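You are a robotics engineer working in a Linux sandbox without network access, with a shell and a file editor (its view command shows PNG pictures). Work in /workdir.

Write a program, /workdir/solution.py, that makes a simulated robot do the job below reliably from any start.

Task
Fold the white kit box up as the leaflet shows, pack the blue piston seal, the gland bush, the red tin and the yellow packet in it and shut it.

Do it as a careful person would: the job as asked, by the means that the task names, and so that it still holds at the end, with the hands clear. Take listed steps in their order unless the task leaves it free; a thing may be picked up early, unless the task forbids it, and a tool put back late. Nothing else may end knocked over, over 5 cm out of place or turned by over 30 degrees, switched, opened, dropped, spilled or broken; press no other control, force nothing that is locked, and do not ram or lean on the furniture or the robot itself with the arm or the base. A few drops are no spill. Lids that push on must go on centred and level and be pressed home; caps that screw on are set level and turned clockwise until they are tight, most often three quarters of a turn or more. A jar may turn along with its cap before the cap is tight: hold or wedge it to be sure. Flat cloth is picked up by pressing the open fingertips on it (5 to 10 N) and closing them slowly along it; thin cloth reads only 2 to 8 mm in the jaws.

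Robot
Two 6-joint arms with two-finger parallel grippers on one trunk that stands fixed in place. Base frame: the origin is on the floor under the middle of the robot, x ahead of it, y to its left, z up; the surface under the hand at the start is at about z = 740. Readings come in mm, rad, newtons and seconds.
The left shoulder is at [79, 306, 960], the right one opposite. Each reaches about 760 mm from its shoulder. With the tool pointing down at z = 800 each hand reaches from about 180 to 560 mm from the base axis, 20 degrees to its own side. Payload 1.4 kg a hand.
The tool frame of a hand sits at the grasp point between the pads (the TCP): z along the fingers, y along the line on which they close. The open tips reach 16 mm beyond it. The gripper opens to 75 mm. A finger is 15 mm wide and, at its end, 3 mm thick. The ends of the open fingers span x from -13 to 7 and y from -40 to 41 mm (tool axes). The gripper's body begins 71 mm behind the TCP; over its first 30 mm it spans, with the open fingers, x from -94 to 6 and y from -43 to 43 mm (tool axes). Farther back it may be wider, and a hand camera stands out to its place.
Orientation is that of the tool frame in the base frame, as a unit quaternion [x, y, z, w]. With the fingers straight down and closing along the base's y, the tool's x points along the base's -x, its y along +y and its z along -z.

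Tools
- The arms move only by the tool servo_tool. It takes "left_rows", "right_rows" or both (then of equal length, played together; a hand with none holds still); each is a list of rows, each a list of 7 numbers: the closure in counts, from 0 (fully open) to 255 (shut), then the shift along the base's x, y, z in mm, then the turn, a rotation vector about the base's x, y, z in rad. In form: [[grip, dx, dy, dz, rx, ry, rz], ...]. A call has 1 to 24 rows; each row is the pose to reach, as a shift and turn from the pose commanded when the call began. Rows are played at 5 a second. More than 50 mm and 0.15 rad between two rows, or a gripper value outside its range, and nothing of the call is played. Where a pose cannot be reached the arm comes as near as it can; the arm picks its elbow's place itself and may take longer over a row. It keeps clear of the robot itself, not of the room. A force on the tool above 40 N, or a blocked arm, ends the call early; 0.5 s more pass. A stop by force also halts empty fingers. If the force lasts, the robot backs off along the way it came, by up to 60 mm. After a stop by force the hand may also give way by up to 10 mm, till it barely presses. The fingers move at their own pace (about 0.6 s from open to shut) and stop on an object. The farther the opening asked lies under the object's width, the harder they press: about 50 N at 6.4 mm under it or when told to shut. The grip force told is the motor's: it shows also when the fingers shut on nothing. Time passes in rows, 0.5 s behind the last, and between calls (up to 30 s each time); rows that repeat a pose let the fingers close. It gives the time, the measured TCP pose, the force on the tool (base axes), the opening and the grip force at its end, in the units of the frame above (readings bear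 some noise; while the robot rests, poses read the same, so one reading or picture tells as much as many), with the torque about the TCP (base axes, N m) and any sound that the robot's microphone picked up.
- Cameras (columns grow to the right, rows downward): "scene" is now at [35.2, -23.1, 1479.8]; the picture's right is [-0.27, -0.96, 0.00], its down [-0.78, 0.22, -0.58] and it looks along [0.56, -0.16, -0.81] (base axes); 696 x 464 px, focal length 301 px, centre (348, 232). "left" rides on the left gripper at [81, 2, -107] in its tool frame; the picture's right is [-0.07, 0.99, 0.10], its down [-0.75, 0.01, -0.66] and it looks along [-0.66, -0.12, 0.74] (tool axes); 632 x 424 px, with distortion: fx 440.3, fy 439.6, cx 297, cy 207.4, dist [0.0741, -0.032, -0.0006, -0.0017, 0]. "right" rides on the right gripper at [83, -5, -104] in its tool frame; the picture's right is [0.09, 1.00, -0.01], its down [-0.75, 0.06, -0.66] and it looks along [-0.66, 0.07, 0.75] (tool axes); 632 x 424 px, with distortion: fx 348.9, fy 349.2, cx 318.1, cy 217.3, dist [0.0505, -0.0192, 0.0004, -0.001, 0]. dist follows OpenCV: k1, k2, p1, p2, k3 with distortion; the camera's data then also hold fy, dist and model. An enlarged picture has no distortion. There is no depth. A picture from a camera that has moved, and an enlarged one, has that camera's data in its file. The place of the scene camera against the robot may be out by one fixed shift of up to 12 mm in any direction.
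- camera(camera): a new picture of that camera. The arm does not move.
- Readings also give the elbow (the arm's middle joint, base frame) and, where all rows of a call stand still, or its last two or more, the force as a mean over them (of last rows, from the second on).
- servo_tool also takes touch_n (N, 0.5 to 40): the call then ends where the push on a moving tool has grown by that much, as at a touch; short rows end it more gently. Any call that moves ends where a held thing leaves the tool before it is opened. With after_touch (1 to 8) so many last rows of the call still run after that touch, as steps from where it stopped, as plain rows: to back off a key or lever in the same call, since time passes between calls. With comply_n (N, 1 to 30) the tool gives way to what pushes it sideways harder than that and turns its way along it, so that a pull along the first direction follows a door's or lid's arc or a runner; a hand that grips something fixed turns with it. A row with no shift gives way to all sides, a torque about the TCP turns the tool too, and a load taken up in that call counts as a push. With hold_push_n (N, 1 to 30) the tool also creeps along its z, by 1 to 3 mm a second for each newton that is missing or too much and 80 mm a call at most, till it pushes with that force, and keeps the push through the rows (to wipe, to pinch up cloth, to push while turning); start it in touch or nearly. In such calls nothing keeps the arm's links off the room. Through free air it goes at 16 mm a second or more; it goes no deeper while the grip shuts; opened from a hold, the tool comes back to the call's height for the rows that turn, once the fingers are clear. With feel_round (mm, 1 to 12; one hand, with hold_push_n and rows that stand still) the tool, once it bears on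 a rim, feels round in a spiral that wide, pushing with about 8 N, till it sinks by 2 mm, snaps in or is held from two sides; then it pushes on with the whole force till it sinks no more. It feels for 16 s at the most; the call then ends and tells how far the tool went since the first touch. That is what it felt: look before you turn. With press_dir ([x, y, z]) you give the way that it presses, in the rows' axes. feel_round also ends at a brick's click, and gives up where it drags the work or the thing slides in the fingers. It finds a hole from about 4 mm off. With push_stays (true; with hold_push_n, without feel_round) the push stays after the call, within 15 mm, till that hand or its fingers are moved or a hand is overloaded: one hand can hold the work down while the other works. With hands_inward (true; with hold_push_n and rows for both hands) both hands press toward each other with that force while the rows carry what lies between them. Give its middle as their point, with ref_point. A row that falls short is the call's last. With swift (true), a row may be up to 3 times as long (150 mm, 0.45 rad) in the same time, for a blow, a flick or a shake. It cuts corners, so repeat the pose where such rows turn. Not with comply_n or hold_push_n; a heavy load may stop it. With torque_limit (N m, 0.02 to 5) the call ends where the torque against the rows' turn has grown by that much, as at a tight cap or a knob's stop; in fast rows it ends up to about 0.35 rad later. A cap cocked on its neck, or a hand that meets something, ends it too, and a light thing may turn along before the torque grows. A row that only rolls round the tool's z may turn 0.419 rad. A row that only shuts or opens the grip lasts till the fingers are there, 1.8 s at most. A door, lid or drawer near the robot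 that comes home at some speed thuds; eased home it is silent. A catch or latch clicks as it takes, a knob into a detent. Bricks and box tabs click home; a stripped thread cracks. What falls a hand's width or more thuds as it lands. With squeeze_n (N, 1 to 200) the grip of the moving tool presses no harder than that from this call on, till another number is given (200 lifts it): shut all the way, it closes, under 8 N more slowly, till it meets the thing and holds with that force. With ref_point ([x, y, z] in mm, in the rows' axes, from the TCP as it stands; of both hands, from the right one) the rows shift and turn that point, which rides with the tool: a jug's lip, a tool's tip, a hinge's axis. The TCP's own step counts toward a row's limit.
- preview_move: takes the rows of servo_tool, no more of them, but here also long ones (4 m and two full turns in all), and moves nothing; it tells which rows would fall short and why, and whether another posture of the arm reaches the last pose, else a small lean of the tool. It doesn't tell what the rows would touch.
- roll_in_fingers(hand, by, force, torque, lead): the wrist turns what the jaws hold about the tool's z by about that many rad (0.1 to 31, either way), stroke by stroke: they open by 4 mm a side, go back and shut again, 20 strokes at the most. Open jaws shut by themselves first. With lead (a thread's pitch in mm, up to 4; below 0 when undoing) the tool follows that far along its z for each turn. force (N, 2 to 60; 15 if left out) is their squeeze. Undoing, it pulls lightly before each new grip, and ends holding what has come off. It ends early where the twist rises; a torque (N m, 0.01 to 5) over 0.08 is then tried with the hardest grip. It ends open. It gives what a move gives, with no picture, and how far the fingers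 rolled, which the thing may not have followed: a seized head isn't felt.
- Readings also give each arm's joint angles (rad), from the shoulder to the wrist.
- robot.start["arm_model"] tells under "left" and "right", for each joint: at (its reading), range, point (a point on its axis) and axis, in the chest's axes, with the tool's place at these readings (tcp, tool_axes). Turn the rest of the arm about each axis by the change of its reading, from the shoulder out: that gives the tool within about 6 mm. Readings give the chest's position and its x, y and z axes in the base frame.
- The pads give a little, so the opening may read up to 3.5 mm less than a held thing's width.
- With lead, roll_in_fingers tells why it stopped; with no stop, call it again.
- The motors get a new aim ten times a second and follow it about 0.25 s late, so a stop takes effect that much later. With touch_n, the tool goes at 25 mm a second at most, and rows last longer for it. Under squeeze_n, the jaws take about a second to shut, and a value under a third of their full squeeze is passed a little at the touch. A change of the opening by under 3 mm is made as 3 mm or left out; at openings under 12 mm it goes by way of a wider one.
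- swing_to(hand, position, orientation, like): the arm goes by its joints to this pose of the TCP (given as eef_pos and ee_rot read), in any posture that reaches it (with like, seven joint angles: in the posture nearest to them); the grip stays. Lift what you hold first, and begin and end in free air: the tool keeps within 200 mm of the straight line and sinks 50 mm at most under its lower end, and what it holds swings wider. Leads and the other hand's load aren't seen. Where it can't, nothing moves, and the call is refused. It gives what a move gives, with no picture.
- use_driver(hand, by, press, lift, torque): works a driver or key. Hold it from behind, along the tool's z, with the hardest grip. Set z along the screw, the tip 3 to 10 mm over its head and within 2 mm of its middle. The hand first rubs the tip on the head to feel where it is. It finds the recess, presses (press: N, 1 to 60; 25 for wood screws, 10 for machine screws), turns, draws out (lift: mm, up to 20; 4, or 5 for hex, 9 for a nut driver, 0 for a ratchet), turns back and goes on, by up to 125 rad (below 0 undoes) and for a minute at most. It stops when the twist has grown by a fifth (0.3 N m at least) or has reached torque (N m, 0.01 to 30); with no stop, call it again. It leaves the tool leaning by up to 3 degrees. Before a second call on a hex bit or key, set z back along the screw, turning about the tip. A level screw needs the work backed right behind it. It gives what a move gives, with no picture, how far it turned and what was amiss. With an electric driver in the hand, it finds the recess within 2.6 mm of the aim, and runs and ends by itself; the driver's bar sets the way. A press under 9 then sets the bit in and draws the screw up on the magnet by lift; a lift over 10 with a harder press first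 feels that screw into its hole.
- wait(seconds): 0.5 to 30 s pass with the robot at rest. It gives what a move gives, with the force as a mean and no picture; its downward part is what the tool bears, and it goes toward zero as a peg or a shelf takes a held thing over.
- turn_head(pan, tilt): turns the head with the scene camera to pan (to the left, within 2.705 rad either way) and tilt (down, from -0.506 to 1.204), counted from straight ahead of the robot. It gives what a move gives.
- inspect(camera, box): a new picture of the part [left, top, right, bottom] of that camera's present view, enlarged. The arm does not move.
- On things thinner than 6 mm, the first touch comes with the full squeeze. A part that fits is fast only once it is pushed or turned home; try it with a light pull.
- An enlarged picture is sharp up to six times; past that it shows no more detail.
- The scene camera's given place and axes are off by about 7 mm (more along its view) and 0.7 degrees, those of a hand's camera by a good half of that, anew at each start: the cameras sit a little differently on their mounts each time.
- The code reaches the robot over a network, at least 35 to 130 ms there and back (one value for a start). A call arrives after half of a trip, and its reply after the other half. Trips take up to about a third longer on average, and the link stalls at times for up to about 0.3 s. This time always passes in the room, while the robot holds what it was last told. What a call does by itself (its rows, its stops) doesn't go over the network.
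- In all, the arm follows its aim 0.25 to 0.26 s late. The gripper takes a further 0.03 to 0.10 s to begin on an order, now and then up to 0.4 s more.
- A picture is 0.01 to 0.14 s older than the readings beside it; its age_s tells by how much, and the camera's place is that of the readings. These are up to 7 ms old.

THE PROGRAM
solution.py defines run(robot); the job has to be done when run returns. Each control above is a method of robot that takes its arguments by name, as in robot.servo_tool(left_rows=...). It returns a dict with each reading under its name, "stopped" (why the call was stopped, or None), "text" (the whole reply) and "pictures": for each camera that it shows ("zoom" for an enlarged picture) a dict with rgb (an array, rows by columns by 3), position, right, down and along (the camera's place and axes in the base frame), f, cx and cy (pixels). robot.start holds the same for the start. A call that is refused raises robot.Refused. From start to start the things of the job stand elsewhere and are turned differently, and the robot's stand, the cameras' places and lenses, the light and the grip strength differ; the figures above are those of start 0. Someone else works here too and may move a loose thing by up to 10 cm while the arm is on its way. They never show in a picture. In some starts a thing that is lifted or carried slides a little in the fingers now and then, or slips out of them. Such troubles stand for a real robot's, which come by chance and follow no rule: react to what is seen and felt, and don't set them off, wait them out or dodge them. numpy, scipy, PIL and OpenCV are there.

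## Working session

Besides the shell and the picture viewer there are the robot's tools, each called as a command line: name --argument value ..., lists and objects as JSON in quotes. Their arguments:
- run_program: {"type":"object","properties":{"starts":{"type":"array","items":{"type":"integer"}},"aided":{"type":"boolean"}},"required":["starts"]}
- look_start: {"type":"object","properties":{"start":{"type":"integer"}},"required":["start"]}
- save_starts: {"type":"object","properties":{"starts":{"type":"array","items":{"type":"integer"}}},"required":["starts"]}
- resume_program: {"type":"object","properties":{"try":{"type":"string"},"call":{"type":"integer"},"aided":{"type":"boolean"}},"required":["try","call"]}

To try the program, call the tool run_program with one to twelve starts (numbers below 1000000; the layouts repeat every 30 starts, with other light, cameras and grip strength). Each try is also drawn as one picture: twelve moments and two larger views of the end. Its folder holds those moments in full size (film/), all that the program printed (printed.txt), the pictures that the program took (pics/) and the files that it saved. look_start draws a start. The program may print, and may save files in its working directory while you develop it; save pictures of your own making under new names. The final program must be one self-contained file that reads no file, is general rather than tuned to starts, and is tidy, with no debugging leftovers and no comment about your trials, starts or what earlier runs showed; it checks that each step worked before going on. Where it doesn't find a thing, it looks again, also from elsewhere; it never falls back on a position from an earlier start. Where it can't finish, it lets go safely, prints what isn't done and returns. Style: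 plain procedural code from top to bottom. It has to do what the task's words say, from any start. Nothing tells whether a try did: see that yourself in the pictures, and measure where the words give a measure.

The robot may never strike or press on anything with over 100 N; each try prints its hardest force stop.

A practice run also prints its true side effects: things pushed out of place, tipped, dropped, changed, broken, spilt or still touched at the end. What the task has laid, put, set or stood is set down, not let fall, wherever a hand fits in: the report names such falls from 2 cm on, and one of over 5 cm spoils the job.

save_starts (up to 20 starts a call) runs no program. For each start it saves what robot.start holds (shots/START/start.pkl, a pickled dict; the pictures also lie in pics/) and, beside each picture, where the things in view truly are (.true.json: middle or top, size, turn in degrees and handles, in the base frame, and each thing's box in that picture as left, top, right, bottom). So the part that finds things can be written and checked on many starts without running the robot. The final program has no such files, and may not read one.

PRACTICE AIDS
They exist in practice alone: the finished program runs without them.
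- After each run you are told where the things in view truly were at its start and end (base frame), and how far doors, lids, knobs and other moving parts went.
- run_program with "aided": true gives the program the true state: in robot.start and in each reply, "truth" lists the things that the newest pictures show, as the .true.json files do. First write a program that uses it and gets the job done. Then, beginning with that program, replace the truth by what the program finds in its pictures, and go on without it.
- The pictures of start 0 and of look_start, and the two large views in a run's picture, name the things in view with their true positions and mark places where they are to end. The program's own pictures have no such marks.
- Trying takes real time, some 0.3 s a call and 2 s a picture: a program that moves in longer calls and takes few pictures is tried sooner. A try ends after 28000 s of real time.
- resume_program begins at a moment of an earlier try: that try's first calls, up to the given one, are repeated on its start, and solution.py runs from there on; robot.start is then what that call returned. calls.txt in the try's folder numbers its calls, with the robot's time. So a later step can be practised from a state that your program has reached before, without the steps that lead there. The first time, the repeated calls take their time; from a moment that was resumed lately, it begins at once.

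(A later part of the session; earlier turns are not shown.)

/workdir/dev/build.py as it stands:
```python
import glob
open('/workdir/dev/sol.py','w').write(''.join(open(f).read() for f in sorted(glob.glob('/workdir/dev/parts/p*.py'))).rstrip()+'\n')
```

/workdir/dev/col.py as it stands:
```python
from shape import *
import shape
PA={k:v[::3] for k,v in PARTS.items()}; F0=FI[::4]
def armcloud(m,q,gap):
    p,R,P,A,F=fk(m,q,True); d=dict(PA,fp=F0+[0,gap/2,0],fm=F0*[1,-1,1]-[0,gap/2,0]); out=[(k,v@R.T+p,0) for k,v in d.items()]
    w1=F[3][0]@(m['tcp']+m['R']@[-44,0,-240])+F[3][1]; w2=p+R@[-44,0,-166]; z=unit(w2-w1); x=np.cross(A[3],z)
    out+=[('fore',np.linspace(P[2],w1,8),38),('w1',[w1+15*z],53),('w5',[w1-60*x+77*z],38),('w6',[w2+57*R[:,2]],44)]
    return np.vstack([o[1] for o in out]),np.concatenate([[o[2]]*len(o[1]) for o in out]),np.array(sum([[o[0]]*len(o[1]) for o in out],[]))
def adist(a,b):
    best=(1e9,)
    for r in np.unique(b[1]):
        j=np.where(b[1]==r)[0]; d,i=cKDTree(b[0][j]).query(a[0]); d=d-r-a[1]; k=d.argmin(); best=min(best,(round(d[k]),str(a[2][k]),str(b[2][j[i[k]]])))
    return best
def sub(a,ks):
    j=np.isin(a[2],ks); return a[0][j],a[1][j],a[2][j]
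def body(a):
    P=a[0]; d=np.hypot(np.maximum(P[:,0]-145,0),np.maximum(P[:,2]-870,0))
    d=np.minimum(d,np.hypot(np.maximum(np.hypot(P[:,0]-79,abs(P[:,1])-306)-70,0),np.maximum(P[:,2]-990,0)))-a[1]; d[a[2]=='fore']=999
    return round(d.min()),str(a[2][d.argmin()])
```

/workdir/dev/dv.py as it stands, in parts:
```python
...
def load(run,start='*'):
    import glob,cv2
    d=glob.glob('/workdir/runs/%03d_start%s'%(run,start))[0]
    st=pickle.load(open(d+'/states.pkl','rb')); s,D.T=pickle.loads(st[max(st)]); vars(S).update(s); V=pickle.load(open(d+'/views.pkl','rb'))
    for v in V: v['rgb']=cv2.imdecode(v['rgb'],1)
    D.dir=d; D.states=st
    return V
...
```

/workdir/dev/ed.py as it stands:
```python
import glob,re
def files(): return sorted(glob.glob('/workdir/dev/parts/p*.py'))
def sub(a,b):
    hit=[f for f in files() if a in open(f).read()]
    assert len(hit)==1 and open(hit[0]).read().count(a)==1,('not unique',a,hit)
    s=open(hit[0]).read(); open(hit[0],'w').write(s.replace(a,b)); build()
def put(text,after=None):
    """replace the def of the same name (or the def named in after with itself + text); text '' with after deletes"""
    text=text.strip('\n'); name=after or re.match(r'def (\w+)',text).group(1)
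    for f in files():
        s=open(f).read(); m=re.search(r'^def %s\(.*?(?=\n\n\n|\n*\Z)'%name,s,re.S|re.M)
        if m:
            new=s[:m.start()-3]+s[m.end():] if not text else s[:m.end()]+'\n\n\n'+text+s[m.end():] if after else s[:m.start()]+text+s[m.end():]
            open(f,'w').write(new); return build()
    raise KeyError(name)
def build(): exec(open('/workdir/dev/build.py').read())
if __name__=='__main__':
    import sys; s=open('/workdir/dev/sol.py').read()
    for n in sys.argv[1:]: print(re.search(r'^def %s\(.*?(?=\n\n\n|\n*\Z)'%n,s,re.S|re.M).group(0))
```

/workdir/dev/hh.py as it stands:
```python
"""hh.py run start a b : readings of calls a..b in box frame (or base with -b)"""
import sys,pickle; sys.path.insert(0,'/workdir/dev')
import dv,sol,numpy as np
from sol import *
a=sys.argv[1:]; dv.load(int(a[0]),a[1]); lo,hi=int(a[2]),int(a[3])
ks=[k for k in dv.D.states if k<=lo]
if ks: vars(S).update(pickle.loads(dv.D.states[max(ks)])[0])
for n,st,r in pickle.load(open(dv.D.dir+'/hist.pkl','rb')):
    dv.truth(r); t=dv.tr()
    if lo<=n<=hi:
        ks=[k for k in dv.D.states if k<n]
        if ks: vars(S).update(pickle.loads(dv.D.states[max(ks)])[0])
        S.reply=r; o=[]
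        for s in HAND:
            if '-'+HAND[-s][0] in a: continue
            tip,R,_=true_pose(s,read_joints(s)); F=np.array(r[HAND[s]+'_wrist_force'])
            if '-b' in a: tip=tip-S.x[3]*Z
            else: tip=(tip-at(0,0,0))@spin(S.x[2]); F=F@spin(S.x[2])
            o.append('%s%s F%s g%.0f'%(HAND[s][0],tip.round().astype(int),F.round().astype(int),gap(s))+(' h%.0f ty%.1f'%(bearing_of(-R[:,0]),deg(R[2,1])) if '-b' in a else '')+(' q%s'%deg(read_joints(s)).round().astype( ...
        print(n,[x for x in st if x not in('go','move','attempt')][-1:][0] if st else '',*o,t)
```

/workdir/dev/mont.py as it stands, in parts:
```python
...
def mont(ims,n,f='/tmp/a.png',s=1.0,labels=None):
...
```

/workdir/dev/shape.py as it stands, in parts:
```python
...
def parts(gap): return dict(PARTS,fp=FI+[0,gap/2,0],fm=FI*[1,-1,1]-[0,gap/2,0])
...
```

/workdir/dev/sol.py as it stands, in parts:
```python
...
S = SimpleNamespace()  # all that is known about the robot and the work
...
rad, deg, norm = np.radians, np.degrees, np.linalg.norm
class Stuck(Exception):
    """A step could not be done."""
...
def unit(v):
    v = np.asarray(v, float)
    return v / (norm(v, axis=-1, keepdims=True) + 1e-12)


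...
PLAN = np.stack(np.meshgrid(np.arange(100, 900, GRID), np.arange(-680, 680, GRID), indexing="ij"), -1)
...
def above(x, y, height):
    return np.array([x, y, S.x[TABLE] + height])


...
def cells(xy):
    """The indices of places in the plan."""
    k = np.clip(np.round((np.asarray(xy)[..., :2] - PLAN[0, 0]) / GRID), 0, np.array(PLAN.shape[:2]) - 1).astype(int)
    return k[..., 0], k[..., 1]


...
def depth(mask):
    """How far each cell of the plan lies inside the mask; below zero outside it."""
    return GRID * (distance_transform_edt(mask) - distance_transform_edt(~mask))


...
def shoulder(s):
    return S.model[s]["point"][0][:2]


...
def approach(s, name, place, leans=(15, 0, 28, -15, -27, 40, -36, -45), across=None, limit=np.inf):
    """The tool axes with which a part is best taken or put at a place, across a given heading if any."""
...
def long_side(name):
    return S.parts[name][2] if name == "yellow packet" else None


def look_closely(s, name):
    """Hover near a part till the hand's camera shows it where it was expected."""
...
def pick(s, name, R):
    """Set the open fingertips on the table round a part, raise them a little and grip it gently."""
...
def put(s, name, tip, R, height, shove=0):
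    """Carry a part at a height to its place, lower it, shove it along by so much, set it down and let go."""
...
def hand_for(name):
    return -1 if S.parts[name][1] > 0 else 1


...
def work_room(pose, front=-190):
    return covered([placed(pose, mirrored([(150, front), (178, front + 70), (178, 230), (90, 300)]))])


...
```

```bash
cd /workdir && cat runs/091_start33/log.txt | cut -c1-200 | head -30; grep -l thud runs/08*/log.txt; cat dev/parts/p4.py
```

```text
5 blank 0.95 [ 414.4  -75.  -111.3]
6 place [ 420. -110.  -96.] [('y', [-10.0, 1.0], 1.2), ('b', [-12.0, 4.0], 1.2), ('r', [-11.0, 2.0], 2.0), ('g', [-16.0, 2.0], 1.7)]
29 close r [ 6.2 -6.9] [90.0, -2.02, 1.15, 0.18, 46.25, 0.8, 1.69]
45 pick t33 [428, -78, -111, 0]  | r e[ 3 -5 -1] F[0 1 0] g45
65 put [ 308.  -324.  -140.5] [ 315. -325.  121.]
75 close y [ 14.4 -17.5] [0.0, 53.02, 0.96, 0.25, 45.0, 0.98, 1.94]
91 pick t64 [428, -78, -111, 0]  | l e[-1 -3 -4] F[0 0 1] g41
111 put [404.  216.  166.3] [395. 231. 166.]
121 close g [ 17.6 -25.1] [153.43, 30.68, 0.78, 0.33, 45.28, 0.82, 1.71]
135 pick t97 [428, -78, -111, 0]  | l e[ 0 -2  4] F[ 0  2 -2] g39
NOTE 153 heard: thud
155 put [ 392.   312.  -177.9] [464. 309. -30.]
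167 slide -90 [ 409.7 -129.4  -96. ]
169 blank 0.96 [ 412.9 -135.6 -101.8]
179 slide 210 [ 413.9 -129.6  -96. ]
181 blank 0.96 [ 412.5 -118.6  -94.9]
181 make_room t139 [-6.5 -4.6 -0.9  7.8]
219 calibrate t172 [-5.1 -4.6 -1.5 -5.1]
222 look t176 0.95 [-5.4 -4.4 -1.5]
LIFT 10 2 5 13 23 29 9
242 look t188 0.95 [-5.4 -4.6 -1.5] L9/9
LIFT 12 15 16 21 36 46
260 look t199 0.88 [-5.5 -4.9 -1.6] L51/50
292 look t220 0.92 [-5.5 -4.8 -1.7] L89/88 LF-39/-38 LB-38/-39
runs/084_start3/log.txt
runs/085_start3/log.txt
runs/088_start3/log.txt


# ---------------------------------------------------------------- seeing the table and the parts

# How each part looks, and how that varies: its hue, its colour's strength, how much darker it is
# in the middle, its width and how much of its bounding box it fills.
PARTS = {
    "yellow packet": ([48, .75, .21, 49, .93], [6, .3, .1, 5, .04]),
    "blue piston seal": ([-146, .7, .25, 47, .81], [8, .25, .35, 5, .025]),
    "red tin": ([5, 1.05, .09, 45, .81], [7, .3, .07, 5, .025]),
    "gland bush": ([28, .65, .62, 42, .8], [6, .25, .25, 4, .025]),
}


def disc(radius):
    return cv2.getStructuringElement(cv2.MORPH_ELLIPSE, (2 * int(radius) + 1,) * 2)


def morph(mask, operation, radius):
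    return cv2.morphologyEx(mask.astype(np.uint8), operation, disc(radius)) > 0


def cells(xy):
    """The indices of places in the plan."""
    k = np.clip(np.round((np.asarray(xy)[..., :2] - PLAN[0, 0]) / GRID), 0, np.array(PLAN.shape[:2]) - 1).astype(int)
    return k[..., 0], k[..., 1]


def covered(outlines):
    mask = np.zeros(PLAN.shape[:2], np.uint8)
    for outline in outlines:
        cv2.fillPoly(mask, [np.stack(cells(outline)[::-1], -1).astype(np.int32)], 1)
    return mask > 0


def outlines(x):
    return [apply(F, np.pad(panel[3], ((0, 0), (0, 1)))) for F, panel in zip(panel_frames(x), PANELS.values())]


def depth(mask):
    """How far each cell of the plan lies inside the mask; below zero outside it."""
    return GRID * (distance_transform_edt(mask) - distance_transform_edt(~mask))


def map_table(view):
    """Find the bare table top: the smooth patch of one colour round the blank."""
    rgb, shows = plan_view(view, PLAN, 0)
    light = np.log(cv2.GaussianBlur(rgb, (0, 0), 1) + 25)
    blank = covered(outlines(S.x))
    beside = shows & (abs(depth(blank) + 40) < 20)
    change = light - np.median(light[beside], 0)
    slope = np.hypot(*np.gradient(light, axis=(0, 1))).max(2)
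    bare = morph((slope < .008 + 2 * np.median(slope[beside])) & (abs(change).max(2) < .7), cv2.MORPH_OPEN, 4)
    labels = label(bare)[0]
    top = blank.copy()
    for k in np.unique(labels[bare & beside]):
        tint = np.median(change[(labels == k) & beside], 0)
        top |= (labels == k) & (np.ptp(tint) + abs(tint).max() / 3 < (.3 if (labels == k).sum() > 1500 else .08))
    hull = covered([cv2.convexHull(PLAN[top].astype(np.float32))[:, 0]])
    S.top = depth(binary_fill_holes(morph(top, cv2.MORPH_CLOSE, 14)) | hull & ~shows) + 8


def see_parts(view, middle=(440, 0), half=(330, 600)):
    """The loose parts that a view shows near a place: name: (x, y, heading of the long side, width)."""
    step = 1.25 if view["side"] else 2
    xy = np.stack(np.meshgrid(*[np.arange(m - h, m + h, step) for m, h in zip(middle, half)], indexing="ij"), -1)
    rgb, shows = plan_view(view, xy, 9)
    light = np.log(cv2.GaussianBlur(rgb, (0, 0), 1) + 12)
    r, g, b = np.moveaxis(light, 2, 0)
    bare = shows & (S.top[cells(xy)] > 15) & (depth(covered(outlines(S.x)))[cells(xy)] < -20)
    if bare.sum() < 300:
        bare = shows & (r - b >= np.median((r - b)[shows])) if shows.any() else ~shows
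    table, square = np.median(light[bare], 0), np.ones((int(76 / step),) * 2)
    ground = (np.ptp(light - table, axis=2) < .25) & (r > table[0] - .7) | (b > table[2] + .1)
    warm = np.max([k * (w - np.maximum(cv2.morphologyEx(w, cv2.MORPH_OPEN, square), table[0] - level))
                   for k, w, level in [(1.5, r - g, table[1]), (1, r - b, table[2])]], 0)
    eye, places, doubts = camera_pose(view, S.x)[0], [], []
    for colour in (warm, np.minimum(b - r, table[0] - r + .1)):
        seeds = cv2.GaussianBlur(np.clip(colour, 0, .6), (0, 0), 14 / step)
        for seed in np.argwhere((seeds > .06) & (seeds == cv2.dilate(seeds, disc(20 / step)))):
            away = norm(xy - xy[tuple(seed)], axis=2)
            strength = np.percentile(colour[away < 26], 80)
            mask = (colour > .42 * strength) & (away < 52)
            labels = label(morph(mask, cv2.MORPH_OPEN, 1))[0]
            mask = np.isin(labels, labels[away < 20]) & (labels > 0)
            if mask.sum() * step ** 2 < 350 or ground[abs(away - 52) < 6].mean() < .3:
                continue
            hull = cv2.convexHull(xy[mask].astype(np.float32))
            centre, size, turn = cv2.minAreaRect(hull)
            if any(norm(place[:2] - centre) < 25 for place in places):
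                continue
            sides = size - abs((centre - eye[:2]) @ spin(turn)[:2, :2]) * 14 / (eye[2] - S.x[TABLE])
            R, G, B = rgb[mask].mean(0)
            radius = norm(xy - centre, axis=2)
            looks = np.array([deg(np.arctan2(1.73 * (G - B), 2 * R - G - B)), strength,
                              np.percentile(r[radius < 20], 85) - np.percentile(r[radius < 9], 35),
                              min(size), cv2.contourArea(hull) / np.prod(size)])
            places.append(np.array([*centre, turn + 90 * sides.argmax(), *looks]))
            odd = np.clip(-S.top[cells(centre)] / 40, 0, 1.5) + 1 - shows[mask].mean()
            doubts.append([norm((looks - usual) / spread) + odd for usual, spread in PARTS.values()])
    doubts = np.vstack([*doubts, np.full((4, 4), 4.5)])
    return {list(PARTS)[k]: np.r_[places[i], doubts[i, k]] for i, k in zip(*linear_sum_assignment(doubts)) if i < len(places)}


def find_parts(names):
    """Look for parts on the table: from the head, then with the hands out of the way, then from the hands."""
    missing = set(names)
    for k, spot in enumerate([None, None, (75, 270, 100), (-20, 290, -110), (30, 300, 30), (-30, 330, -30), None]):
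        if spot:
            for s in HAND:
                travel(s, above(*shoulder(s), 170) + spin(-s * spot[0])[:, 0] * spot[1], upright(-s * spot[2], -20))
        elif k:
            clear_view(-1, 1)
        for s in HAND if spot else [0]:
            for name, place in see_parts(take(s)).items():
                if name in missing and all(norm(place[:2] - S.parts[n][:2]) > 30 for n in set(names) - missing):
                    S.parts[name] = place
                    missing.remove(name)
        if not missing:
            return
    raise Stuck(f"the {' and the '.join(missing)} cannot be found")


# ---------------------------------------------------------------- moving the parts

CORNERS = np.array([(x, k * y, z) for k in (-1, 1)  # of the gripper's body and its camera, from the fingertips
                    for x, y, z in [(-94, 60, -80), (6, 60, -80), (115, 22, -121), (115, 22, -166), (7, 42, 0)]], float)


def shoulder(s):
    return S.model[s]["point"][0][:2]


def trunk_room(s, tip, R):
    """By how much a hand clears the robot's trunk and its shoulder."""
    P = tip + CORNERS @ R.T
    return min(norm(np.maximum(P * [1, -s, 1] - [145, 465, 870], 0), axis=1).min(),
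               norm(P[:, :2] - shoulder(s), axis=1).min() - 90) - 28


def posture(s, tip, R):
    """Joint angles for a pose with the tool downward, and by how many degrees they miss its axes."""
    bearing = bearing_of(tip[:2] - 200 * R[:2, 2] - shoulder(s))
    roll = wrap(bearing - bearing_of(-R[:, 0]))
    return true_inverse(s, tip, R, rad([s * bearing, 25, 100, 55, 90, s * np.clip(roll, -110, 110)]))


def travel(s, tip, R, opening=None, speed=45):
    """Swing a hand round its shoulder to a pose, keeping its height."""
    path, start, (goal, lean) = [], aim(s)[0], posture(s, tip, R)
    if lean > 30:
        raise Stuck(f"the {HAND[s]} hand cannot reach {tip.round()}")
    for u, q in zip(np.linspace(0, 1, 5)[1:], np.linspace(S.arm[s]["q"], goal, 5)[1:]):
        p, Q, _ = true_pose(s, q)
        p[2] = start[2] + (tip[2] - start[2]) * u
        while trunk_room(s, p, Q) < 0 and u < 1:
            p[0] += 10
        path.append((p, Q, opening))
    go(s, *path, speed=speed)


def settle(s, goal=None):
    """Make up for what friction has left between the fingertips and their goal, and give the new aim."""
    tip, R = aim(s)
    goal = tip if goal is None else goal
    for _ in range(2):
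        if norm(goal - tip_now(s)) > 2.5:
            tip = tip + np.clip(.8 * (goal - tip_now(s)), -6, 6)
            go(s, (tip, R))
    return tip


def approach(s, name, place, leans=(15, 0, 28, -15, -27, 40, -36, -45), across=None, limit=np.inf):
    """The tool axes with which a part is best taken or put at a place, across a given heading if any."""
    tip, options = above(*place[:2], 5), []
    others = np.array([p[:2] for k, p in S.parts.items() if k != name]).reshape(-1, 2)
    free = np.minimum(S.top, -depth(covered(outlines(S.x)))) if angle("back") else S.top
    bearing = bearing_of(place[:2] - shoulder(s))
    for rank, lean in enumerate(leans):
        for turn in range(0, 360, 15):
            heading = turn + (bearing if across is None else across)
            R = upright(heading, lean)
            cost = 15 * rank + abs(wrap(heading - bearing)) / 4
            cost += 0 if across is None else [0, 50, 150, np.inf, np.inf, np.inf, 120][min(turn % 180, -turn % 180) // 15]
            cost += np.clip(15 - free[cells(tip + CORNERS[::5] @ R.T)], 0, 60).sum() * (cs(heading) > -.2)
            cost += 4 * sum(np.maximum(45 - norm(others - (tip + k * R[:, 1])[:2], axis=1), 0).sum() for k in (-42, 42))
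            options.append((cost, R))
    for cost, R in sorted(options, key=lambda option: option[0]):
        if cost < limit and all(trunk_room(s, p, R) > 0 and posture(s, p, R)[1] < 2 for p in (tip, tip + 35 * Z)):
            return R


def long_side(name):
    return S.parts[name][2] if name == "yellow packet" else None


def look_closely(s, name):
    """Hover near a part till the hand's camera shows it where it was expected."""
    for _ in range(3):
        place = S.parts[name]
        way = place[:2] - shoulder(s)
        short = max(0, norm(way) - 440)
        spot = np.maximum(shoulder(s) + np.clip(norm(way), 160, 440) * unit(way), [205, -np.inf])
        R = approach(s, name, spot, (0, -15, -27, -36), None if short else long_side(name))
        if R is None:
            break
        R = upright(bearing_of(way)) if short else R
        tip = above(*spot, 70 + .2 * short)
        go(s, *rise(s, 70))
        travel(s, tip + R[:, 0] * np.clip(trunk_room(s, tip, R), 0, 30), R, 75)
        S.parts[name] = see_parts(take(s), place[:2], (140, 140)).get(name, place)
        if S.parts[name] is place:
            break
        if norm(S.parts[name][:2] - place[:2]) < 20:
            return
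    raise Stuck(f"the {name} is not where it was seen")


def check_grip(s, name):
    if not 24 < gap(s) < 68:
        raise Stuck(f"the {name} is not in the jaws")


def pick(s, name, R):
    """Set the open fingertips on the table round a part, raise them a little and grip it gently."""
    goal = above(*S.parts[name][:2] - 2 * R[:2, 0], 0)
    travel(s, goal + 55 * Z, R, 75)
    go(s, (goal + 30 * Z, R), speed=12)
    tip = settle(s) - 30 * Z
    go(s, (tip, R), (tip, R, 75, -6 * Z), speed=10)
    goal[2] = tip_now(s)[2] + 7
    go(s, (goal + 2 * Z, R), ramp=6)
    tip = settle(s, goal)
    go(s, *[(tip + z * Z, R, 0) for z in (0, 0, 0, 0, 0, 0, 0, 1, 2, 3)], squeeze_n=9)
    check_grip(s, name)
    S.held[s] = name


def put(s, name, tip, R, height, shove=0):
    """Carry a part at a height to its place, lower it, shove it along by so much, set it down and let go."""
    go(s, *rise(s, height), speed=20)
    travel(s, above(*tip[:2], height), R, speed=30)
    check_grip(s, name)
    go(s, (tip + 24 * Z, R), speed=15)
    down = settle(s) - 22 * Z
    go(s, (down, R), (down + shove, R), speed=8)
    down = settle(s, tip + shove + 2 * Z) - 2 * Z
    go(s, *[(down, R, 0, -2.5 * Z)] * 2)
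    check_grip(s, name)
    go(s, *[(down, R, min(75, gap(s) + 14))] * 3, squeeze_n=200)
    del S.held[s]
    go(s, *rise(s, 75), speed=20)
    S.parts[name] = np.array([*tip[:2], bearing_of(R[:, 0])])


def hand_for(name):
    return -1 if S.parts[name][1] > 0 else 1


def draw_near(s, name):
    """Hook the shut fingers over a part that the jaws cannot reach, and draw it toward the shoulder."""
    way = np.r_[S.parts[name][:2] - shoulder(s), 0]
    far, way = min(norm(way) + 38, 728), unit(way)
    tip, R = above(*shoulder(s), 11) + far * way, upright(bearing_of(way), 55) @ spin(s * 57)
    travel(s, tip - 40 * way + 45 * Z, R, 0)
    go(s, (tip + 18 * Z, R), speed=10)
    tip = settle(s)
    go(s, *[(tip - back * way + up * Z, R) for back, up in [(0, -18), (60, -18), (45, 20)]], speed=8)
    S.parts[name][:2] -= 45 * way[:2]


def sweep_out(s, name):
    """Work the shut fingers in behind a part that lies too near the trunk to be gripped, and sweep it out."""
    y, R = S.parts[name][1], axes([-sn(38), 0, -cs(38)], [0, s, 0])
    travel(s, above(200, y - s * 52, 55), R, 0)
    go(s, *[(above(x, y + s * past, z), R) for x, past, z in [
        (172, -52, 30), (172, -52, 7), (172, 0, 7), (230, 20, 7), (220, 20, 50)]], speed=10)
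    S.parts[name][:2] += 50, s * 20


def set_aside(name, needed):
    """Move a part to a bare spot within easy reach, outside the room that the box needs."""
    s = hand_for(name)
    look_closely(s, name)
    for _ in range(3):
        if approach(s, name, S.parts[name], across=long_side(name)) is None:
            (draw_near if S.parts[name][0] > 280 else sweep_out)(s, name)
            look_closely(s, name)
    way = PLAN - shoulder(s)
    lack = [45 - S.top, depth(needed) + 45, abs(norm(way, axis=2) - 335) - 85, 270 - PLAN[..., 0],
            (10 - S.top[cells(PLAN + 100 * unit(way))]) / 10, 120 + s * PLAN[..., 1]]
    lack += [95 - norm(PLAN - p[:2], axis=2) for k, p in S.parts.items() if k != name]
    cost = 20 * np.maximum(lack, 0).sum(0) + norm(PLAN - S.parts[name][:2], axis=2) + norm(PLAN - [360, -s * 330], axis=2)
    spot = PLAN.reshape(-1, 2)[cost.argmin()]
    R = approach(s, name, S.parts[name], across=long_side(name))
    Q = None if R is None else approach(s, name, spot, [deg(np.arcsin(-R[2, 0]))])
    if Q is None:
        raise Stuck(f"the {name} is out of reach")
    pick(s, name, R)
    put(s, name, above(*spot, 8), Q, 42)


# ---------------------------------------------------------------- bringing the blank in front of the robot


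def placed(pose, points):
    """Points of the box frame on the table, with the box at a pose (x, y, yaw)."""
    return np.array(points, float)[..., :2] @ spin(pose[2])[:2, :2].T + pose[:2]


def choose_place():
    """The pose nearest to the middle between the arms at which the blank lies clear on the table."""
    poses = np.stack(np.meshgrid([420, 430, 440, 452], np.arange(-130, 70, 10), np.arange(-102, -83, 3)), -1)
    lid, front = EDGES[EDGES[:, 2] > 0, 1:3], [(-48, -180), (48, -170)]
    return min(poses.reshape(-1, 3).astype(float), key=lambda pose: (((pose - [430, 0, -96]) / [12, 22, 3]) ** 2).sum()
               + 2 * max(0, 22 - S.top[cells(placed(pose, lid))].min()) + max(0, 12 - S.top[cells(placed(pose, front))].min()))


def choose_lid_place():
    """The pose of the tray for the work on its lid, with nothing standing where the wrists will be."""
    def cost(y):
        return ((y - S.place[1] / 2) / 22) ** 2 + np.maximum(45 - S.top[cells([(565, y - 265), (565, y + 265)])], 0).sum() / 2

    return np.array([352, min(range(-100, 101, 10), key=cost), -90.])


def swung(pose, pivot, turn):
    """The poses of the blank as it turns about a point of its middle line."""
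    return np.array([np.r_[placed(np.r_[placed(pose, (0, pivot)), yaw], (0, -pivot)), yaw]
                     for yaw in pose[2] + np.linspace(0, turn, 7)])


def route(goal):
    """The strokes that bring the blank to the goal: its poses in each, and the point of its edge that is pushed."""
    pose, turn, strokes = S.x[:3], wrap(goal[2] - S.x[2]), []
    shifts = np.stack(np.meshgrid(*[np.arange(-240, 241, 20)] * 2, [0]), -1).reshape(-1, 1, 3)
    count = int(abs(turn) / 48) + (abs(turn) > 4)
    for _ in range(count):
        options = []
        for x, y, pivot in [(129, -90, 176), (118, 210, -60)]:
            edge, poses = (x * np.sign(turn * y), y), swung(pose, pivot, turn / count)
            border = np.vstack([placed(p, EDGES[::9, 1:3]) for p in poses[::2]]) + shifts[..., :2]
            tips = np.array([placed(p, (1.15 * edge[0], y)) for p in poses]) + shifts[..., :2]
            stretch = np.min([abs(norm(tips - shoulder(s), axis=2) - 400).max(1) for s in HAND], 0)
            lack = [(8 - S.top[cells(border)].min(1)) / 2, 30 - S.top[cells(tips)].min(1), stretch - 150,
                    255 - tips[..., 0].min(1)]
            cost = 24 * np.maximum(lack, 0).sum(0) + (150 * shifts.any(2) + norm(shifts, axis=2)
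                                                      + norm((poses[-1] + shifts - goal)[..., :2], axis=2))[:, 0]
            options.append((cost.min(), poses + shifts[cost.argmin()], edge))
        _, poses, edge = min(options, key=lambda option: option[0])
        strokes += [(np.linspace(pose, poses[0], 7), None)] * bool(norm(poses[0] - pose) > 1) + [(poses, edge)]
        pose = poses[-1]
    return strokes + [(np.linspace(pose, [*goal[:2], pose[2]], 7), None)] * bool(norm(pose[:2] - goal[:2]) > 12)


def slide(poses, edge):
    """Make a stroke with shut fingertips: along the table against the blank's edge, or pressed on its floor."""
    if edge:
        outs = [26, *np.linspace(4, -6 - .3 * np.ptp(poses[:, 2]), 7)]
        spots = [placed(pose, (edge[0] + np.sign(edge[0]) * out, edge[1])) for pose, out in zip(poses[[0, *range(7)]], outs)]
    else:
        spots = [placed(poses[0] + u * (poses[-1] - poses[0]), (0, 25)) for u in np.linspace(0, 1.02, 7)]
    tips, force, path = np.array([above(*spot, 1 if edge else 4) for spot in spots]), 3.5 if edge else 12, []
    s = min(HAND, key=lambda k: abs(norm(spots - shoulder(k), axis=1) - 400).max())
    for tip, way in zip(tips, unit(np.gradient(tips, axis=0))):
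        reach = tip[:2] - shoulder(s)
        lean = np.interp(norm(reach), [240, 400, 470, 660], [-27, 0, 0, 40])
        while trunk_room(s, tip, upright(bearing_of(reach), lean)) < 0 and lean > -36:
            lean -= 3
        path.append((tip, upright(bearing_of(reach), lean), 0, force * (.55 * way - Z)))
    (first, R), (last, Q) = path[0][:2], path[-1][:2]
    stand_back(-s)
    go(s, *rise(s, 70))
    travel(s, first + 60 * Z, R, 0)
    go(s, (first + 12 * Z, R), (first, R), (first, R, 0, -force * Z), *path, path[-1], (last, Q, 0, -force * Z),
       (last, Q), (last - 6 * way + 20 * Z, Q), speed=11)
    S.x[:3] = poses[-1]
    stand_back(s)


def work_room(pose, front=-190):
    return covered([placed(pose, mirrored([(150, front), (178, front + 70), (178, 230), (90, 300)]))])


def advance_blank(strokes):
    """Clear the way for these strokes and the room for folding, then make the first stroke."""
    swept = [placed(pose, panel[3]) for poses, _ in strokes for pose in poses for panel in PANELS.values()]
    swept += [placed(poses[0], edge * np.array([[1, .8], [1.3, .8], [1.3, 1.2], [1, 1.2]])) for poses, edge in strokes if edge]
    needed = work_room(S.place) | work_room(S.lid_place, -90) | covered(swept)
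    for name in sorted(PARTS, key=lambda name: -abs(S.parts[name][1])):
        if depth(needed)[cells(S.parts[name])] > -30:
            stand_back(-hand_for(name))
            set_aside(name, needed)
    if strokes:
        slide(*strokes[0])
        see_blank()
```

```bash
cd /workdir && head -14 runs/089_start33/log.txt | cut -c1-200; ls runs/091_start33/pics | tail -5; python3 dev/hh.py 89 33 135 156 | cut -c1-220
```

```text
5 blank 0.96 [ 414.4  -75.2 -111.4]
6 place [ 420. -110.  -96.] [('y', [-10.0, 1.0], 1.3), ('b', [-12.0, 4.0], 1.5), ('r', [-11.0, 2.0], 2.0), ('g', [-16.0, 0.0], 1.5)]
29 close r [ 5.  -6.9] [90.0, -2.0, 1.17, 0.18, 46.25, 0.8, 1.75]
45 pick t34 [428, -78, -111, 0]  | r e[ 3 -3  0] F[ 0  1 -1] g45
61 put [ 308.  -324.  -140.5] [ 307. -323.  121.]
71 close y [ 13.1 -21.3] [0.0, 52.95, 0.96, 0.26, 45.0, 0.99, 1.98]
85 pick t63 [428, -78, -111, 0]  | l e[ 0  0 -1] F[0 0 1] g41
105 put [404.  212.  165.7] [395. 231. 167.]
115 close g [ 10. -28.] [143.13, 30.76, 0.77, 0.29, 45.75, 0.81, 1.78]
131 pick t95 [428, -78, -111, 0]  | l e[ 0 -4 -4] F[0 0 0] g40
151 put [ 392.   308.  -178.6] [366. 324. -25.]
163 slide -90 [ 408.1 -128.7  -96. ]
165 blank 0.95 [ 412.6 -133.2 -101.6]
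175 slide 210 [ 413.5 -127.4  -96. ]
287_left.png
320_zoom.json
320_zoom.png
321_left.json
321_left.png
135 travel l[-424  -95   45] F[ 0  2 -3] g40 r[216 -79  85] F[ 0 -1 -2] g59 [428, -78, -111, 0] 
137 put l[-424  -99   33] F[0 0 1] g40 r[216 -79  85] F[ 0 -1  0] g59 [428, -78, -111, 0] 
139 settle l[-427  -89   37] F[ 1 -1 -2] g40 r[216 -79  85] F[-1  1 -1] g59 [428, -78, -111, 0] 
141 put l[-428  -95   17] F[ 0 -1  0] g40 r[216 -79  85] F[-1  0 -2] g59 [428, -78, -111, 0] 
143 settle l[-428  -86   19] F[ 0 -2  0] g40 r[216 -79  85] F[-1  0 -1] g59 [428, -78, -111, 0] 
145 settle l[-427  -93   16] F[ 1  1 -1] g40 r[216 -79  85] F[ 0  0 -1] g59 [428, -78, -111, 0] 
147 put l[-427  -93   16] F[ 0 -1  5] g40 r[216 -79  85] F[-1 -1 -1] g59 [428, -78, -111, 0] 
149 put l[-427  -92   17] F[ 0 -1  2] g54 r[216 -79  85] F[ 0  0 -1] g59 [428, -78, -111, 0] 
151 put l[-429  -79   79] F[-1  0 -2] g54 r[216 -79  85] F[ 0  0 -1] g59 [428, -78, -111, 0] 
153 slide l[-429  -80   79] F[ 0  0 -2] g54 r[216 -79  85] F[ 0  0 -1] g59 [428, -78, -111, 0] 
155 travel l[-223  -49   47] F[-1 -3  0] g0 r[216 -79  85] F[ 0  0 -1] g59 [428, -78, -111, 0] 
```

```bash
cd /workdir && ls runs/091_start33/pics | grep png | tr '\n' ' '; echo; cat dev/mont.py; cat dev/hh.py
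```

```text
000_left.png 000_right.png 000_scene.png 004_scene.png 005_zoom.png 006_scene.png 011_left.png 012_right.png 016_left.png 017_right.png 020_left.png 021_right.png 031_right.png 077_left.png 083_left.png 129_left.png 135_left.png 188_scene.png 189_zoom.png 201_scene.png 202_zoom.png 209_left.png 210_right.png 214_left.png 215_right.png 218_left.png 219_right.png 223_left.png 224_right.png 227_left.png 228_right.png 231_left.png 232_right.png 247_zoom.png 267_zoom.png 268_left.png 286_zoom.png 287_left.png 320_zoom.png 321_left.png 
import numpy as np,cv2
def mont(ims,n,f='/tmp/a.png',s=1.0,labels=None):
    ims=[cv2.resize(i,None,fx=s,fy=s,interpolation=cv2.INTER_AREA) for i in ims]
    h=max(i.shape[0] for i in ims); w=max(i.shape[1] for i in ims)
    W=np.zeros((h*((len(ims)+n-1)//n),w*n,3),np.uint8)
    for j,i in enumerate(ims):
        i=np.ascontiguousarray(i)
        if labels: cv2.putText(i,str(labels[j]),(4,16),0,0.5,(0,0,0),3); cv2.putText(i,str(labels[j]),(4,16),0,0.5,(0,255,0),1)
        W[(j//n)*h:(j//n)*h+i.shape[0],(j%n)*w:(j%n)*w+i.shape[1]]=i
    cv2.imwrite(f,W[...,::-1])
"""hh.py run start a b : readings of calls a..b in box frame (or base with -b)"""
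import sys,pickle; sys.path.insert(0,'/workdir/dev')
import dv,sol,numpy as np
from sol import *
a=sys.argv[1:]; dv.load(int(a[0]),a[1]); lo,hi=int(a[2]),int(a[3])
ks=[k for k in dv.D.states if k<=lo]
if ks: vars(S).update(pickle.loads(dv.D.states[max(ks)])[0])
for n,st,r in pickle.load(open(dv.D.dir+'/hist.pkl','rb')):
    dv.truth(r); t=dv.tr()
    if lo<=n<=hi:
        ks=[k for k in dv.D.states if k<n]
        if ks: vars(S).update(pickle.loads(dv.D.states[max(ks)])[0])
        S.reply=r; o=[]
        for s in HAND:
            if '-'+HAND[-s][0] in a: continue
            tip,R,_=true_pose(s,read_joints(s)); F=np.array(r[HAND[s]+'_wrist_force'])
            if '-b' in a: tip=tip-S.x[3]*Z
            else: tip=(tip-at(0,0,0))@spin(S.x[2]); F=F@spin(S.x[2])
            o.append('%s%s F%s g%.0f'%(HAND[s][0],tip.round().astype(int),F.round().astype(int),gap(s))+(' h%.0f ty%.1f'%(bearing_of(-R[:,0]),deg(R[2,1])) if '-b' in a else '')+(' q%s'%deg(read_joints(s)).round().astype(int) if '-q' in a else ''))
        print(n,[x for x in st if x not in('go','move','attempt')][-1:][0] if st else '',*o,t)
```

```bash
cd /workdir && python3 - <<'E'
import sys; sys.path.insert(0,'dev')
from mont import mont
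import cv2
R=lambda f:cv2.imread('runs/091_start33/pics/'+f)[...,::-1]
mont([R('006_scene.png'),R('188_scene.png'),R('135_left.png'),R('209_left.png')],2,s=.9)
E
```

```text
(no output)
```

View /tmp/a.png

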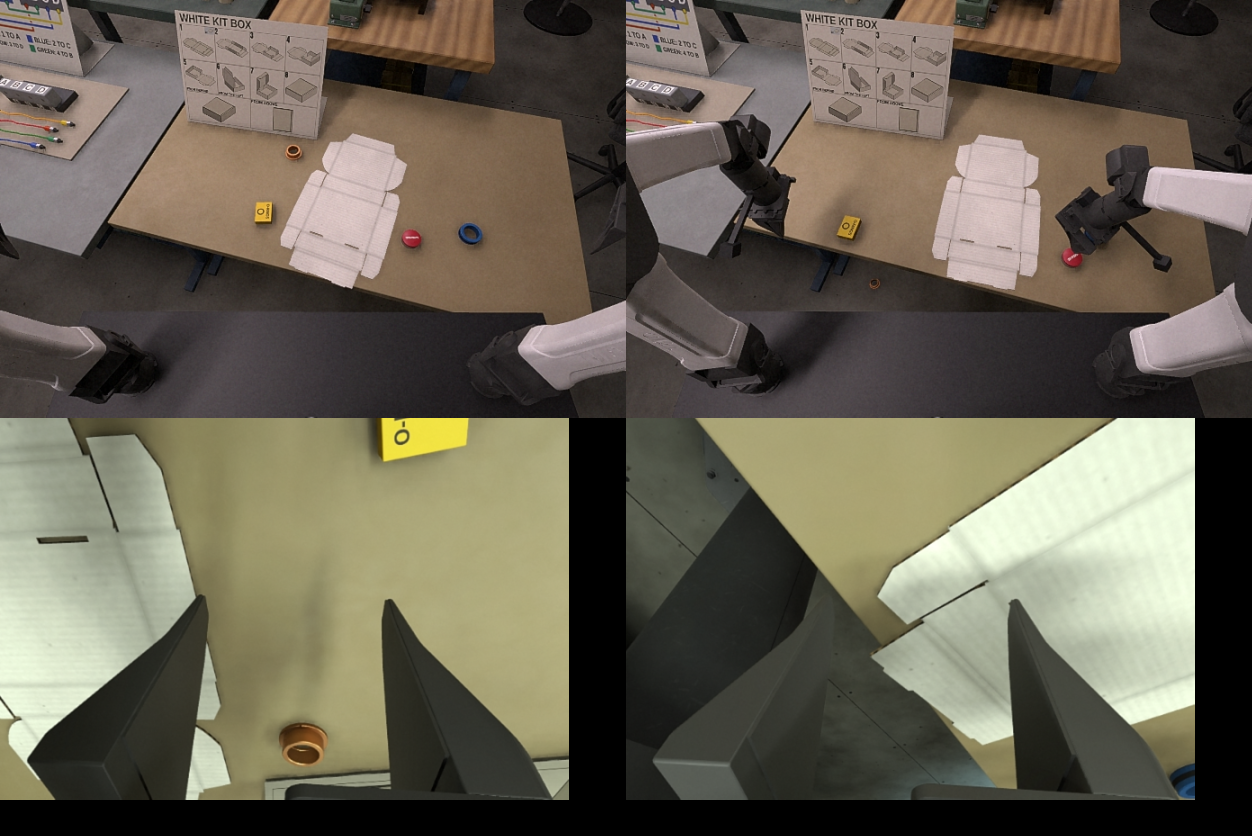

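```bash
cd /workdir && cat dev/dr.py | head -40; cat dev/dry.py | head -40
```

```text
"""dry runs of the new lib"""
import sys,pickle,traceback; sys.path.insert(0,'/workdir/dev')
import numpy as np, sol
from sol import *
from col import armcloud,adist,sub,body
np.set_printoptions(precision=1,suppress=True,linewidth=220)
W=[]
def oldm(s): m=S.model[s]; return dict(at=m['at'],pt=m['point'],ax=m['axis'],tcp=m['tcp'],R=m['R'])
def check(rows,every=3):
    tag=[x.name for x in traceback.extract_stack() if x.filename.endswith('sol.py') and x.name not in('go','move')][-1:]
    for i in sorted(set(range(0,len(rows),every))|{len(rows)-1}):
        st=rows[i]; qc={s:a['q']+tip_jacobian(s,a['q'])@a['push']/STIFFNESS for s,a in st.items()}
        C=[[armcloud(oldm(s),q[s],st[s]['gap']) for s in HAND] for q in ({s:st[s]['q'] for s in HAND},qc)]; ks=['w1','w5','w6','cam','fore']
        for kind,lim,v in [('real',15,adist(*C[0])),('cmd',18,adist(sub(C[1][0],ks),sub(C[1][1],ks))),('body',24,min(body(c) for c in C[1])),('low',30,min((round((c[0][:,2]-c[1])[c[2]==k].min()-S.x[3]),k) for c in C[0] for k in('cam','body','w5'))),
            ('joint',1,min((round(deg(np.minimum(qc[s]-S.model[s]['range'][0],S.model[s]['range'][1]-qc[s]))[j]),s,j) for s in HAND for j in range(6)))]:
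            if v[0]<lim: W.append((''.join(tag),kind,v,i))
def report():
    B={}
    for t,k,v,i in W: B[t,k]=min(B.get((t,k),v+(i,)),v+(i,))
    W.clear(); return ' ; '.join('%s %s %s'%(t,k,','.join(map(str,v))) for (t,k),v in B.items())
class Fake:
    def __init__(s): s.start=pickle.load(open('/workdir/shots/16/start.pkl','rb')); s.t=0
    def __getattr__(s,k):
        def f(**a):
            s.t+=.7+.2*len(a.get('left_rows',a.get('right_rows',[]))); return dict(s.start,stopped=None,text='')
        return f
_plan=sol.plan; _rj=sol.read_joints
def cplan(*a):
    r=_plan(*a); check(r); return r
def setup():
    sol.read_joints=_rj; sol.begin(Fake()); sol.read_joints=lambda s:S.arm[s]['q']; sol.plan=cplan
def attempt(f):
    try: f()
    except Stuck as e: W.append(([x.name for x in traceback.extract_tb(e.__traceback__) if x.name not in('go','move','plan','cplan')][-1],'IK',(str(e)[4:],),0))
    return report()
def front_lift(s): lift_edge(s,(s*48,-74,0),(0,-1,0),96,(s,0,0),13,3.5,28)
def tray():
    for s in (-1,1):
        hold(-s,-s*15,0,28); lift_edge(s,(s*86.5,0,0),(s,0,0),44.5,(0,-1,0),15,6.5,40); fold_side(s)
        if s<0: park(1)
import sys,os,pickle,json; sys.path[:0]=['/workdir/dev','/workdir']
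import mo,solution
os.makedirs('/tmp/dry',exist_ok=True); os.chdir('/tmp/dry'); mo.S.dry=True
s=pickle.load(open('/workdir/shots/16/start.pkl','rb'))
solution.run(mo.Fake(s)); print(open('log.txt').read().replace('\n',' ; ').replace(';   CLOSE','\nCLOSE').replace("'",''))
```

```bash
cd /workdir/dev && python3 - <<'E'
from ed import *
put('''
def spot_aside(s, name, needed):
    """A bare spot for a part: within easy reach, well inside the table and outside the room that the box needs."""
    way = PLAN - shoulder(s)
    lack = [2 * (50 - S.top), (80 - S.top) / 2, depth(needed) + 45, abs(norm(way, axis=2) - 335) - 85,
            270 - PLAN[..., 0], (10 - S.top[cells(PLAN + 100 * unit(way))]) / 10, 120 + s * PLAN[..., 1]]
    lack += [95 - norm(PLAN - p[:2], axis=2) for k, p in S.parts.items() if k != name]
    detour = norm(PLAN - S.parts[name][:2], axis=2) + norm(PLAN - [360, -s * 330], axis=2)
    return PLAN.reshape(-1, 2)[(20 * np.maximum(lack, 0).sum(0) + detour).argmin()]
''',after='sweep_out')
put('''
def set_aside(name, needed):
    s = hand_for(name)
    look_closely(s, name)
    for _ in range(3):
        if approach(s, name, S.parts[name], across=long_side(name)) is None:
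            (draw_near if S.parts[name][0] > 280 else sweep_out)(s, name)
            look_closely(s, name)
    spot = spot_aside(s, name, needed)
    R = approach(s, name, S.parts[name], across=long_side(name))
    Q = None if R is None else approach(s, name, spot, [deg(np.arcsin(-R[2, 0]))])
    if Q is None:
        raise Stuck(f"the {name} is out of reach")
    pick(s, name, R)
    put(s, name, above(*spot, 8), Q, 42)
''')
E
cat > /tmp/spots.py <<'E'
import sys,glob,pickle,re; sys.path.insert(0,'/workdir/dev')
import sol,dv,numpy as np
from sol import *
seen={}
for d in sorted(glob.glob('/workdir/runs/08[4-9]_start*')):
    n=int(d.split('start')[1])%30
    l=open(d+'/log.txt').read()
    if 'place [' in l: seen[n]=d
for n in sorted(seen):
    d=seen[n]; st=pickle.load(open(d+'/states.pkl','rb')); vars(S).update(pickle.loads(st[min(st)])[0])
    l=open(d+'/log.txt').read()
    puts=[np.array(m.split(),float) for m in re.findall(r'put \[([^\]]*)\]',l.split('make_room')[0])]
    tr=[np.array(m.split(),float) for m in re.findall(r'put \[[^\]]*\] \[([^\]]*)\]',l.split('make_room')[0])]
    needed=work_room(S.place)|work_room(getattr(S,'lid_place',np.array([352,0,-90.])),-90)
    o=[]
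    for p,t in zip(puts,tr):
        name=min(S.parts,key=lambda k:norm(S.parts[k][:2]-p[:2])); s=hand_for(name)
        q=spot_aside(s,name,needed); S.parts[name]=np.r_[q,0]
        o.append('%s e%d top%d->%d r%d n%d'%(name[0],norm(t[:2]-p[:2]),S.top[cells(p)],S.top[cells(q)],norm(q-shoulder(s)),-depth(needed)[cells(q)]))
    print(n,' | '.join(o))
E
python3 /tmp/spots.py
```

```text
0 g e5 top97->97 r328 n188 | r e5 top102->102 r321 n84 | y e5 top92->92 r326 n144
1 b e2 top202->198 r373 n56 | g e2 top108->108 r284 n116
2 g e5 top125->125 r301 n140
3 r e1 top130->130 r249 n44 | y e21 top82->82 r355 n92 | g e30 top45->80 r368 n196
4 r e2 top165->144 r301 n144 | g e7 top135->140 r413 n299 | y e5 top104->104 r308 n112 | b e9 top189->189 r390 n48
5 
6 r e5 top47->80 r355 n36 | y e4 top49->81 r396 n108
7 g e9 top160->160 r284 n144
8 y e5 top66->80 r340 n144
9 y e7 top156->156 r316 n120 | r e5 top92->92 r263 n50
10 y e5 top172->172 r305 n152
11 r e5 top264->264 r374 n46 | b e2 top47->80 r419 n52
12 g e5 top146->136 r296 n192 | r e1 top242->204 r392 n200 | r e6 top204->204 r392 n200 | g e4 top136->136 r296 n192
13 b e7 top110->110 r308 n120
14 g e8 top120->120 r297 n129 | b e12 top168->168 r301 n48 | r e10 top100->100 r251 n121
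15 y e11 top92->92 r296 n92
16 y e8 top268->268 r358 n48
17 g e10 top176->176 r314 n45 | r e5 top173->173 r305 n148
18 g e2 top156->160 r295 n45
19 y e5 top162->162 r283 n45 | b e13 top102->102 r308 n208
20 y e7 top168->172 r309 n48 | g e5 top268->268 r406 n48 | b e6 top52->80 r352 n164
21 b e10 top156->156 r304 n120 | r e10 top96->96 r251 n46
22 
23 r e12 top170->170 r340 n121 | y e22 top164->164 r317 n48
24 g e5 top88->88 r383 n52 | r e10 top149->103 r257 n133 | y e5 top136->136 r304 n224 | r e3 top96->103 r257 n133
25 y e5 top147->147 r274 n53
26 y e1 top156->156 r304 n84 | g e2 top249->249 r393 n48 | r e8 top142->142 r340 n48
27 y e12 top78->89 r272 n104 | r e12 top54->165 r305 n141
28 r e2 top56->81 r347 n200 | b e9 top157->157 r408 n128
29 y e11 top160->160 r291 n104 | b e7 top240->240 r375 n48
```

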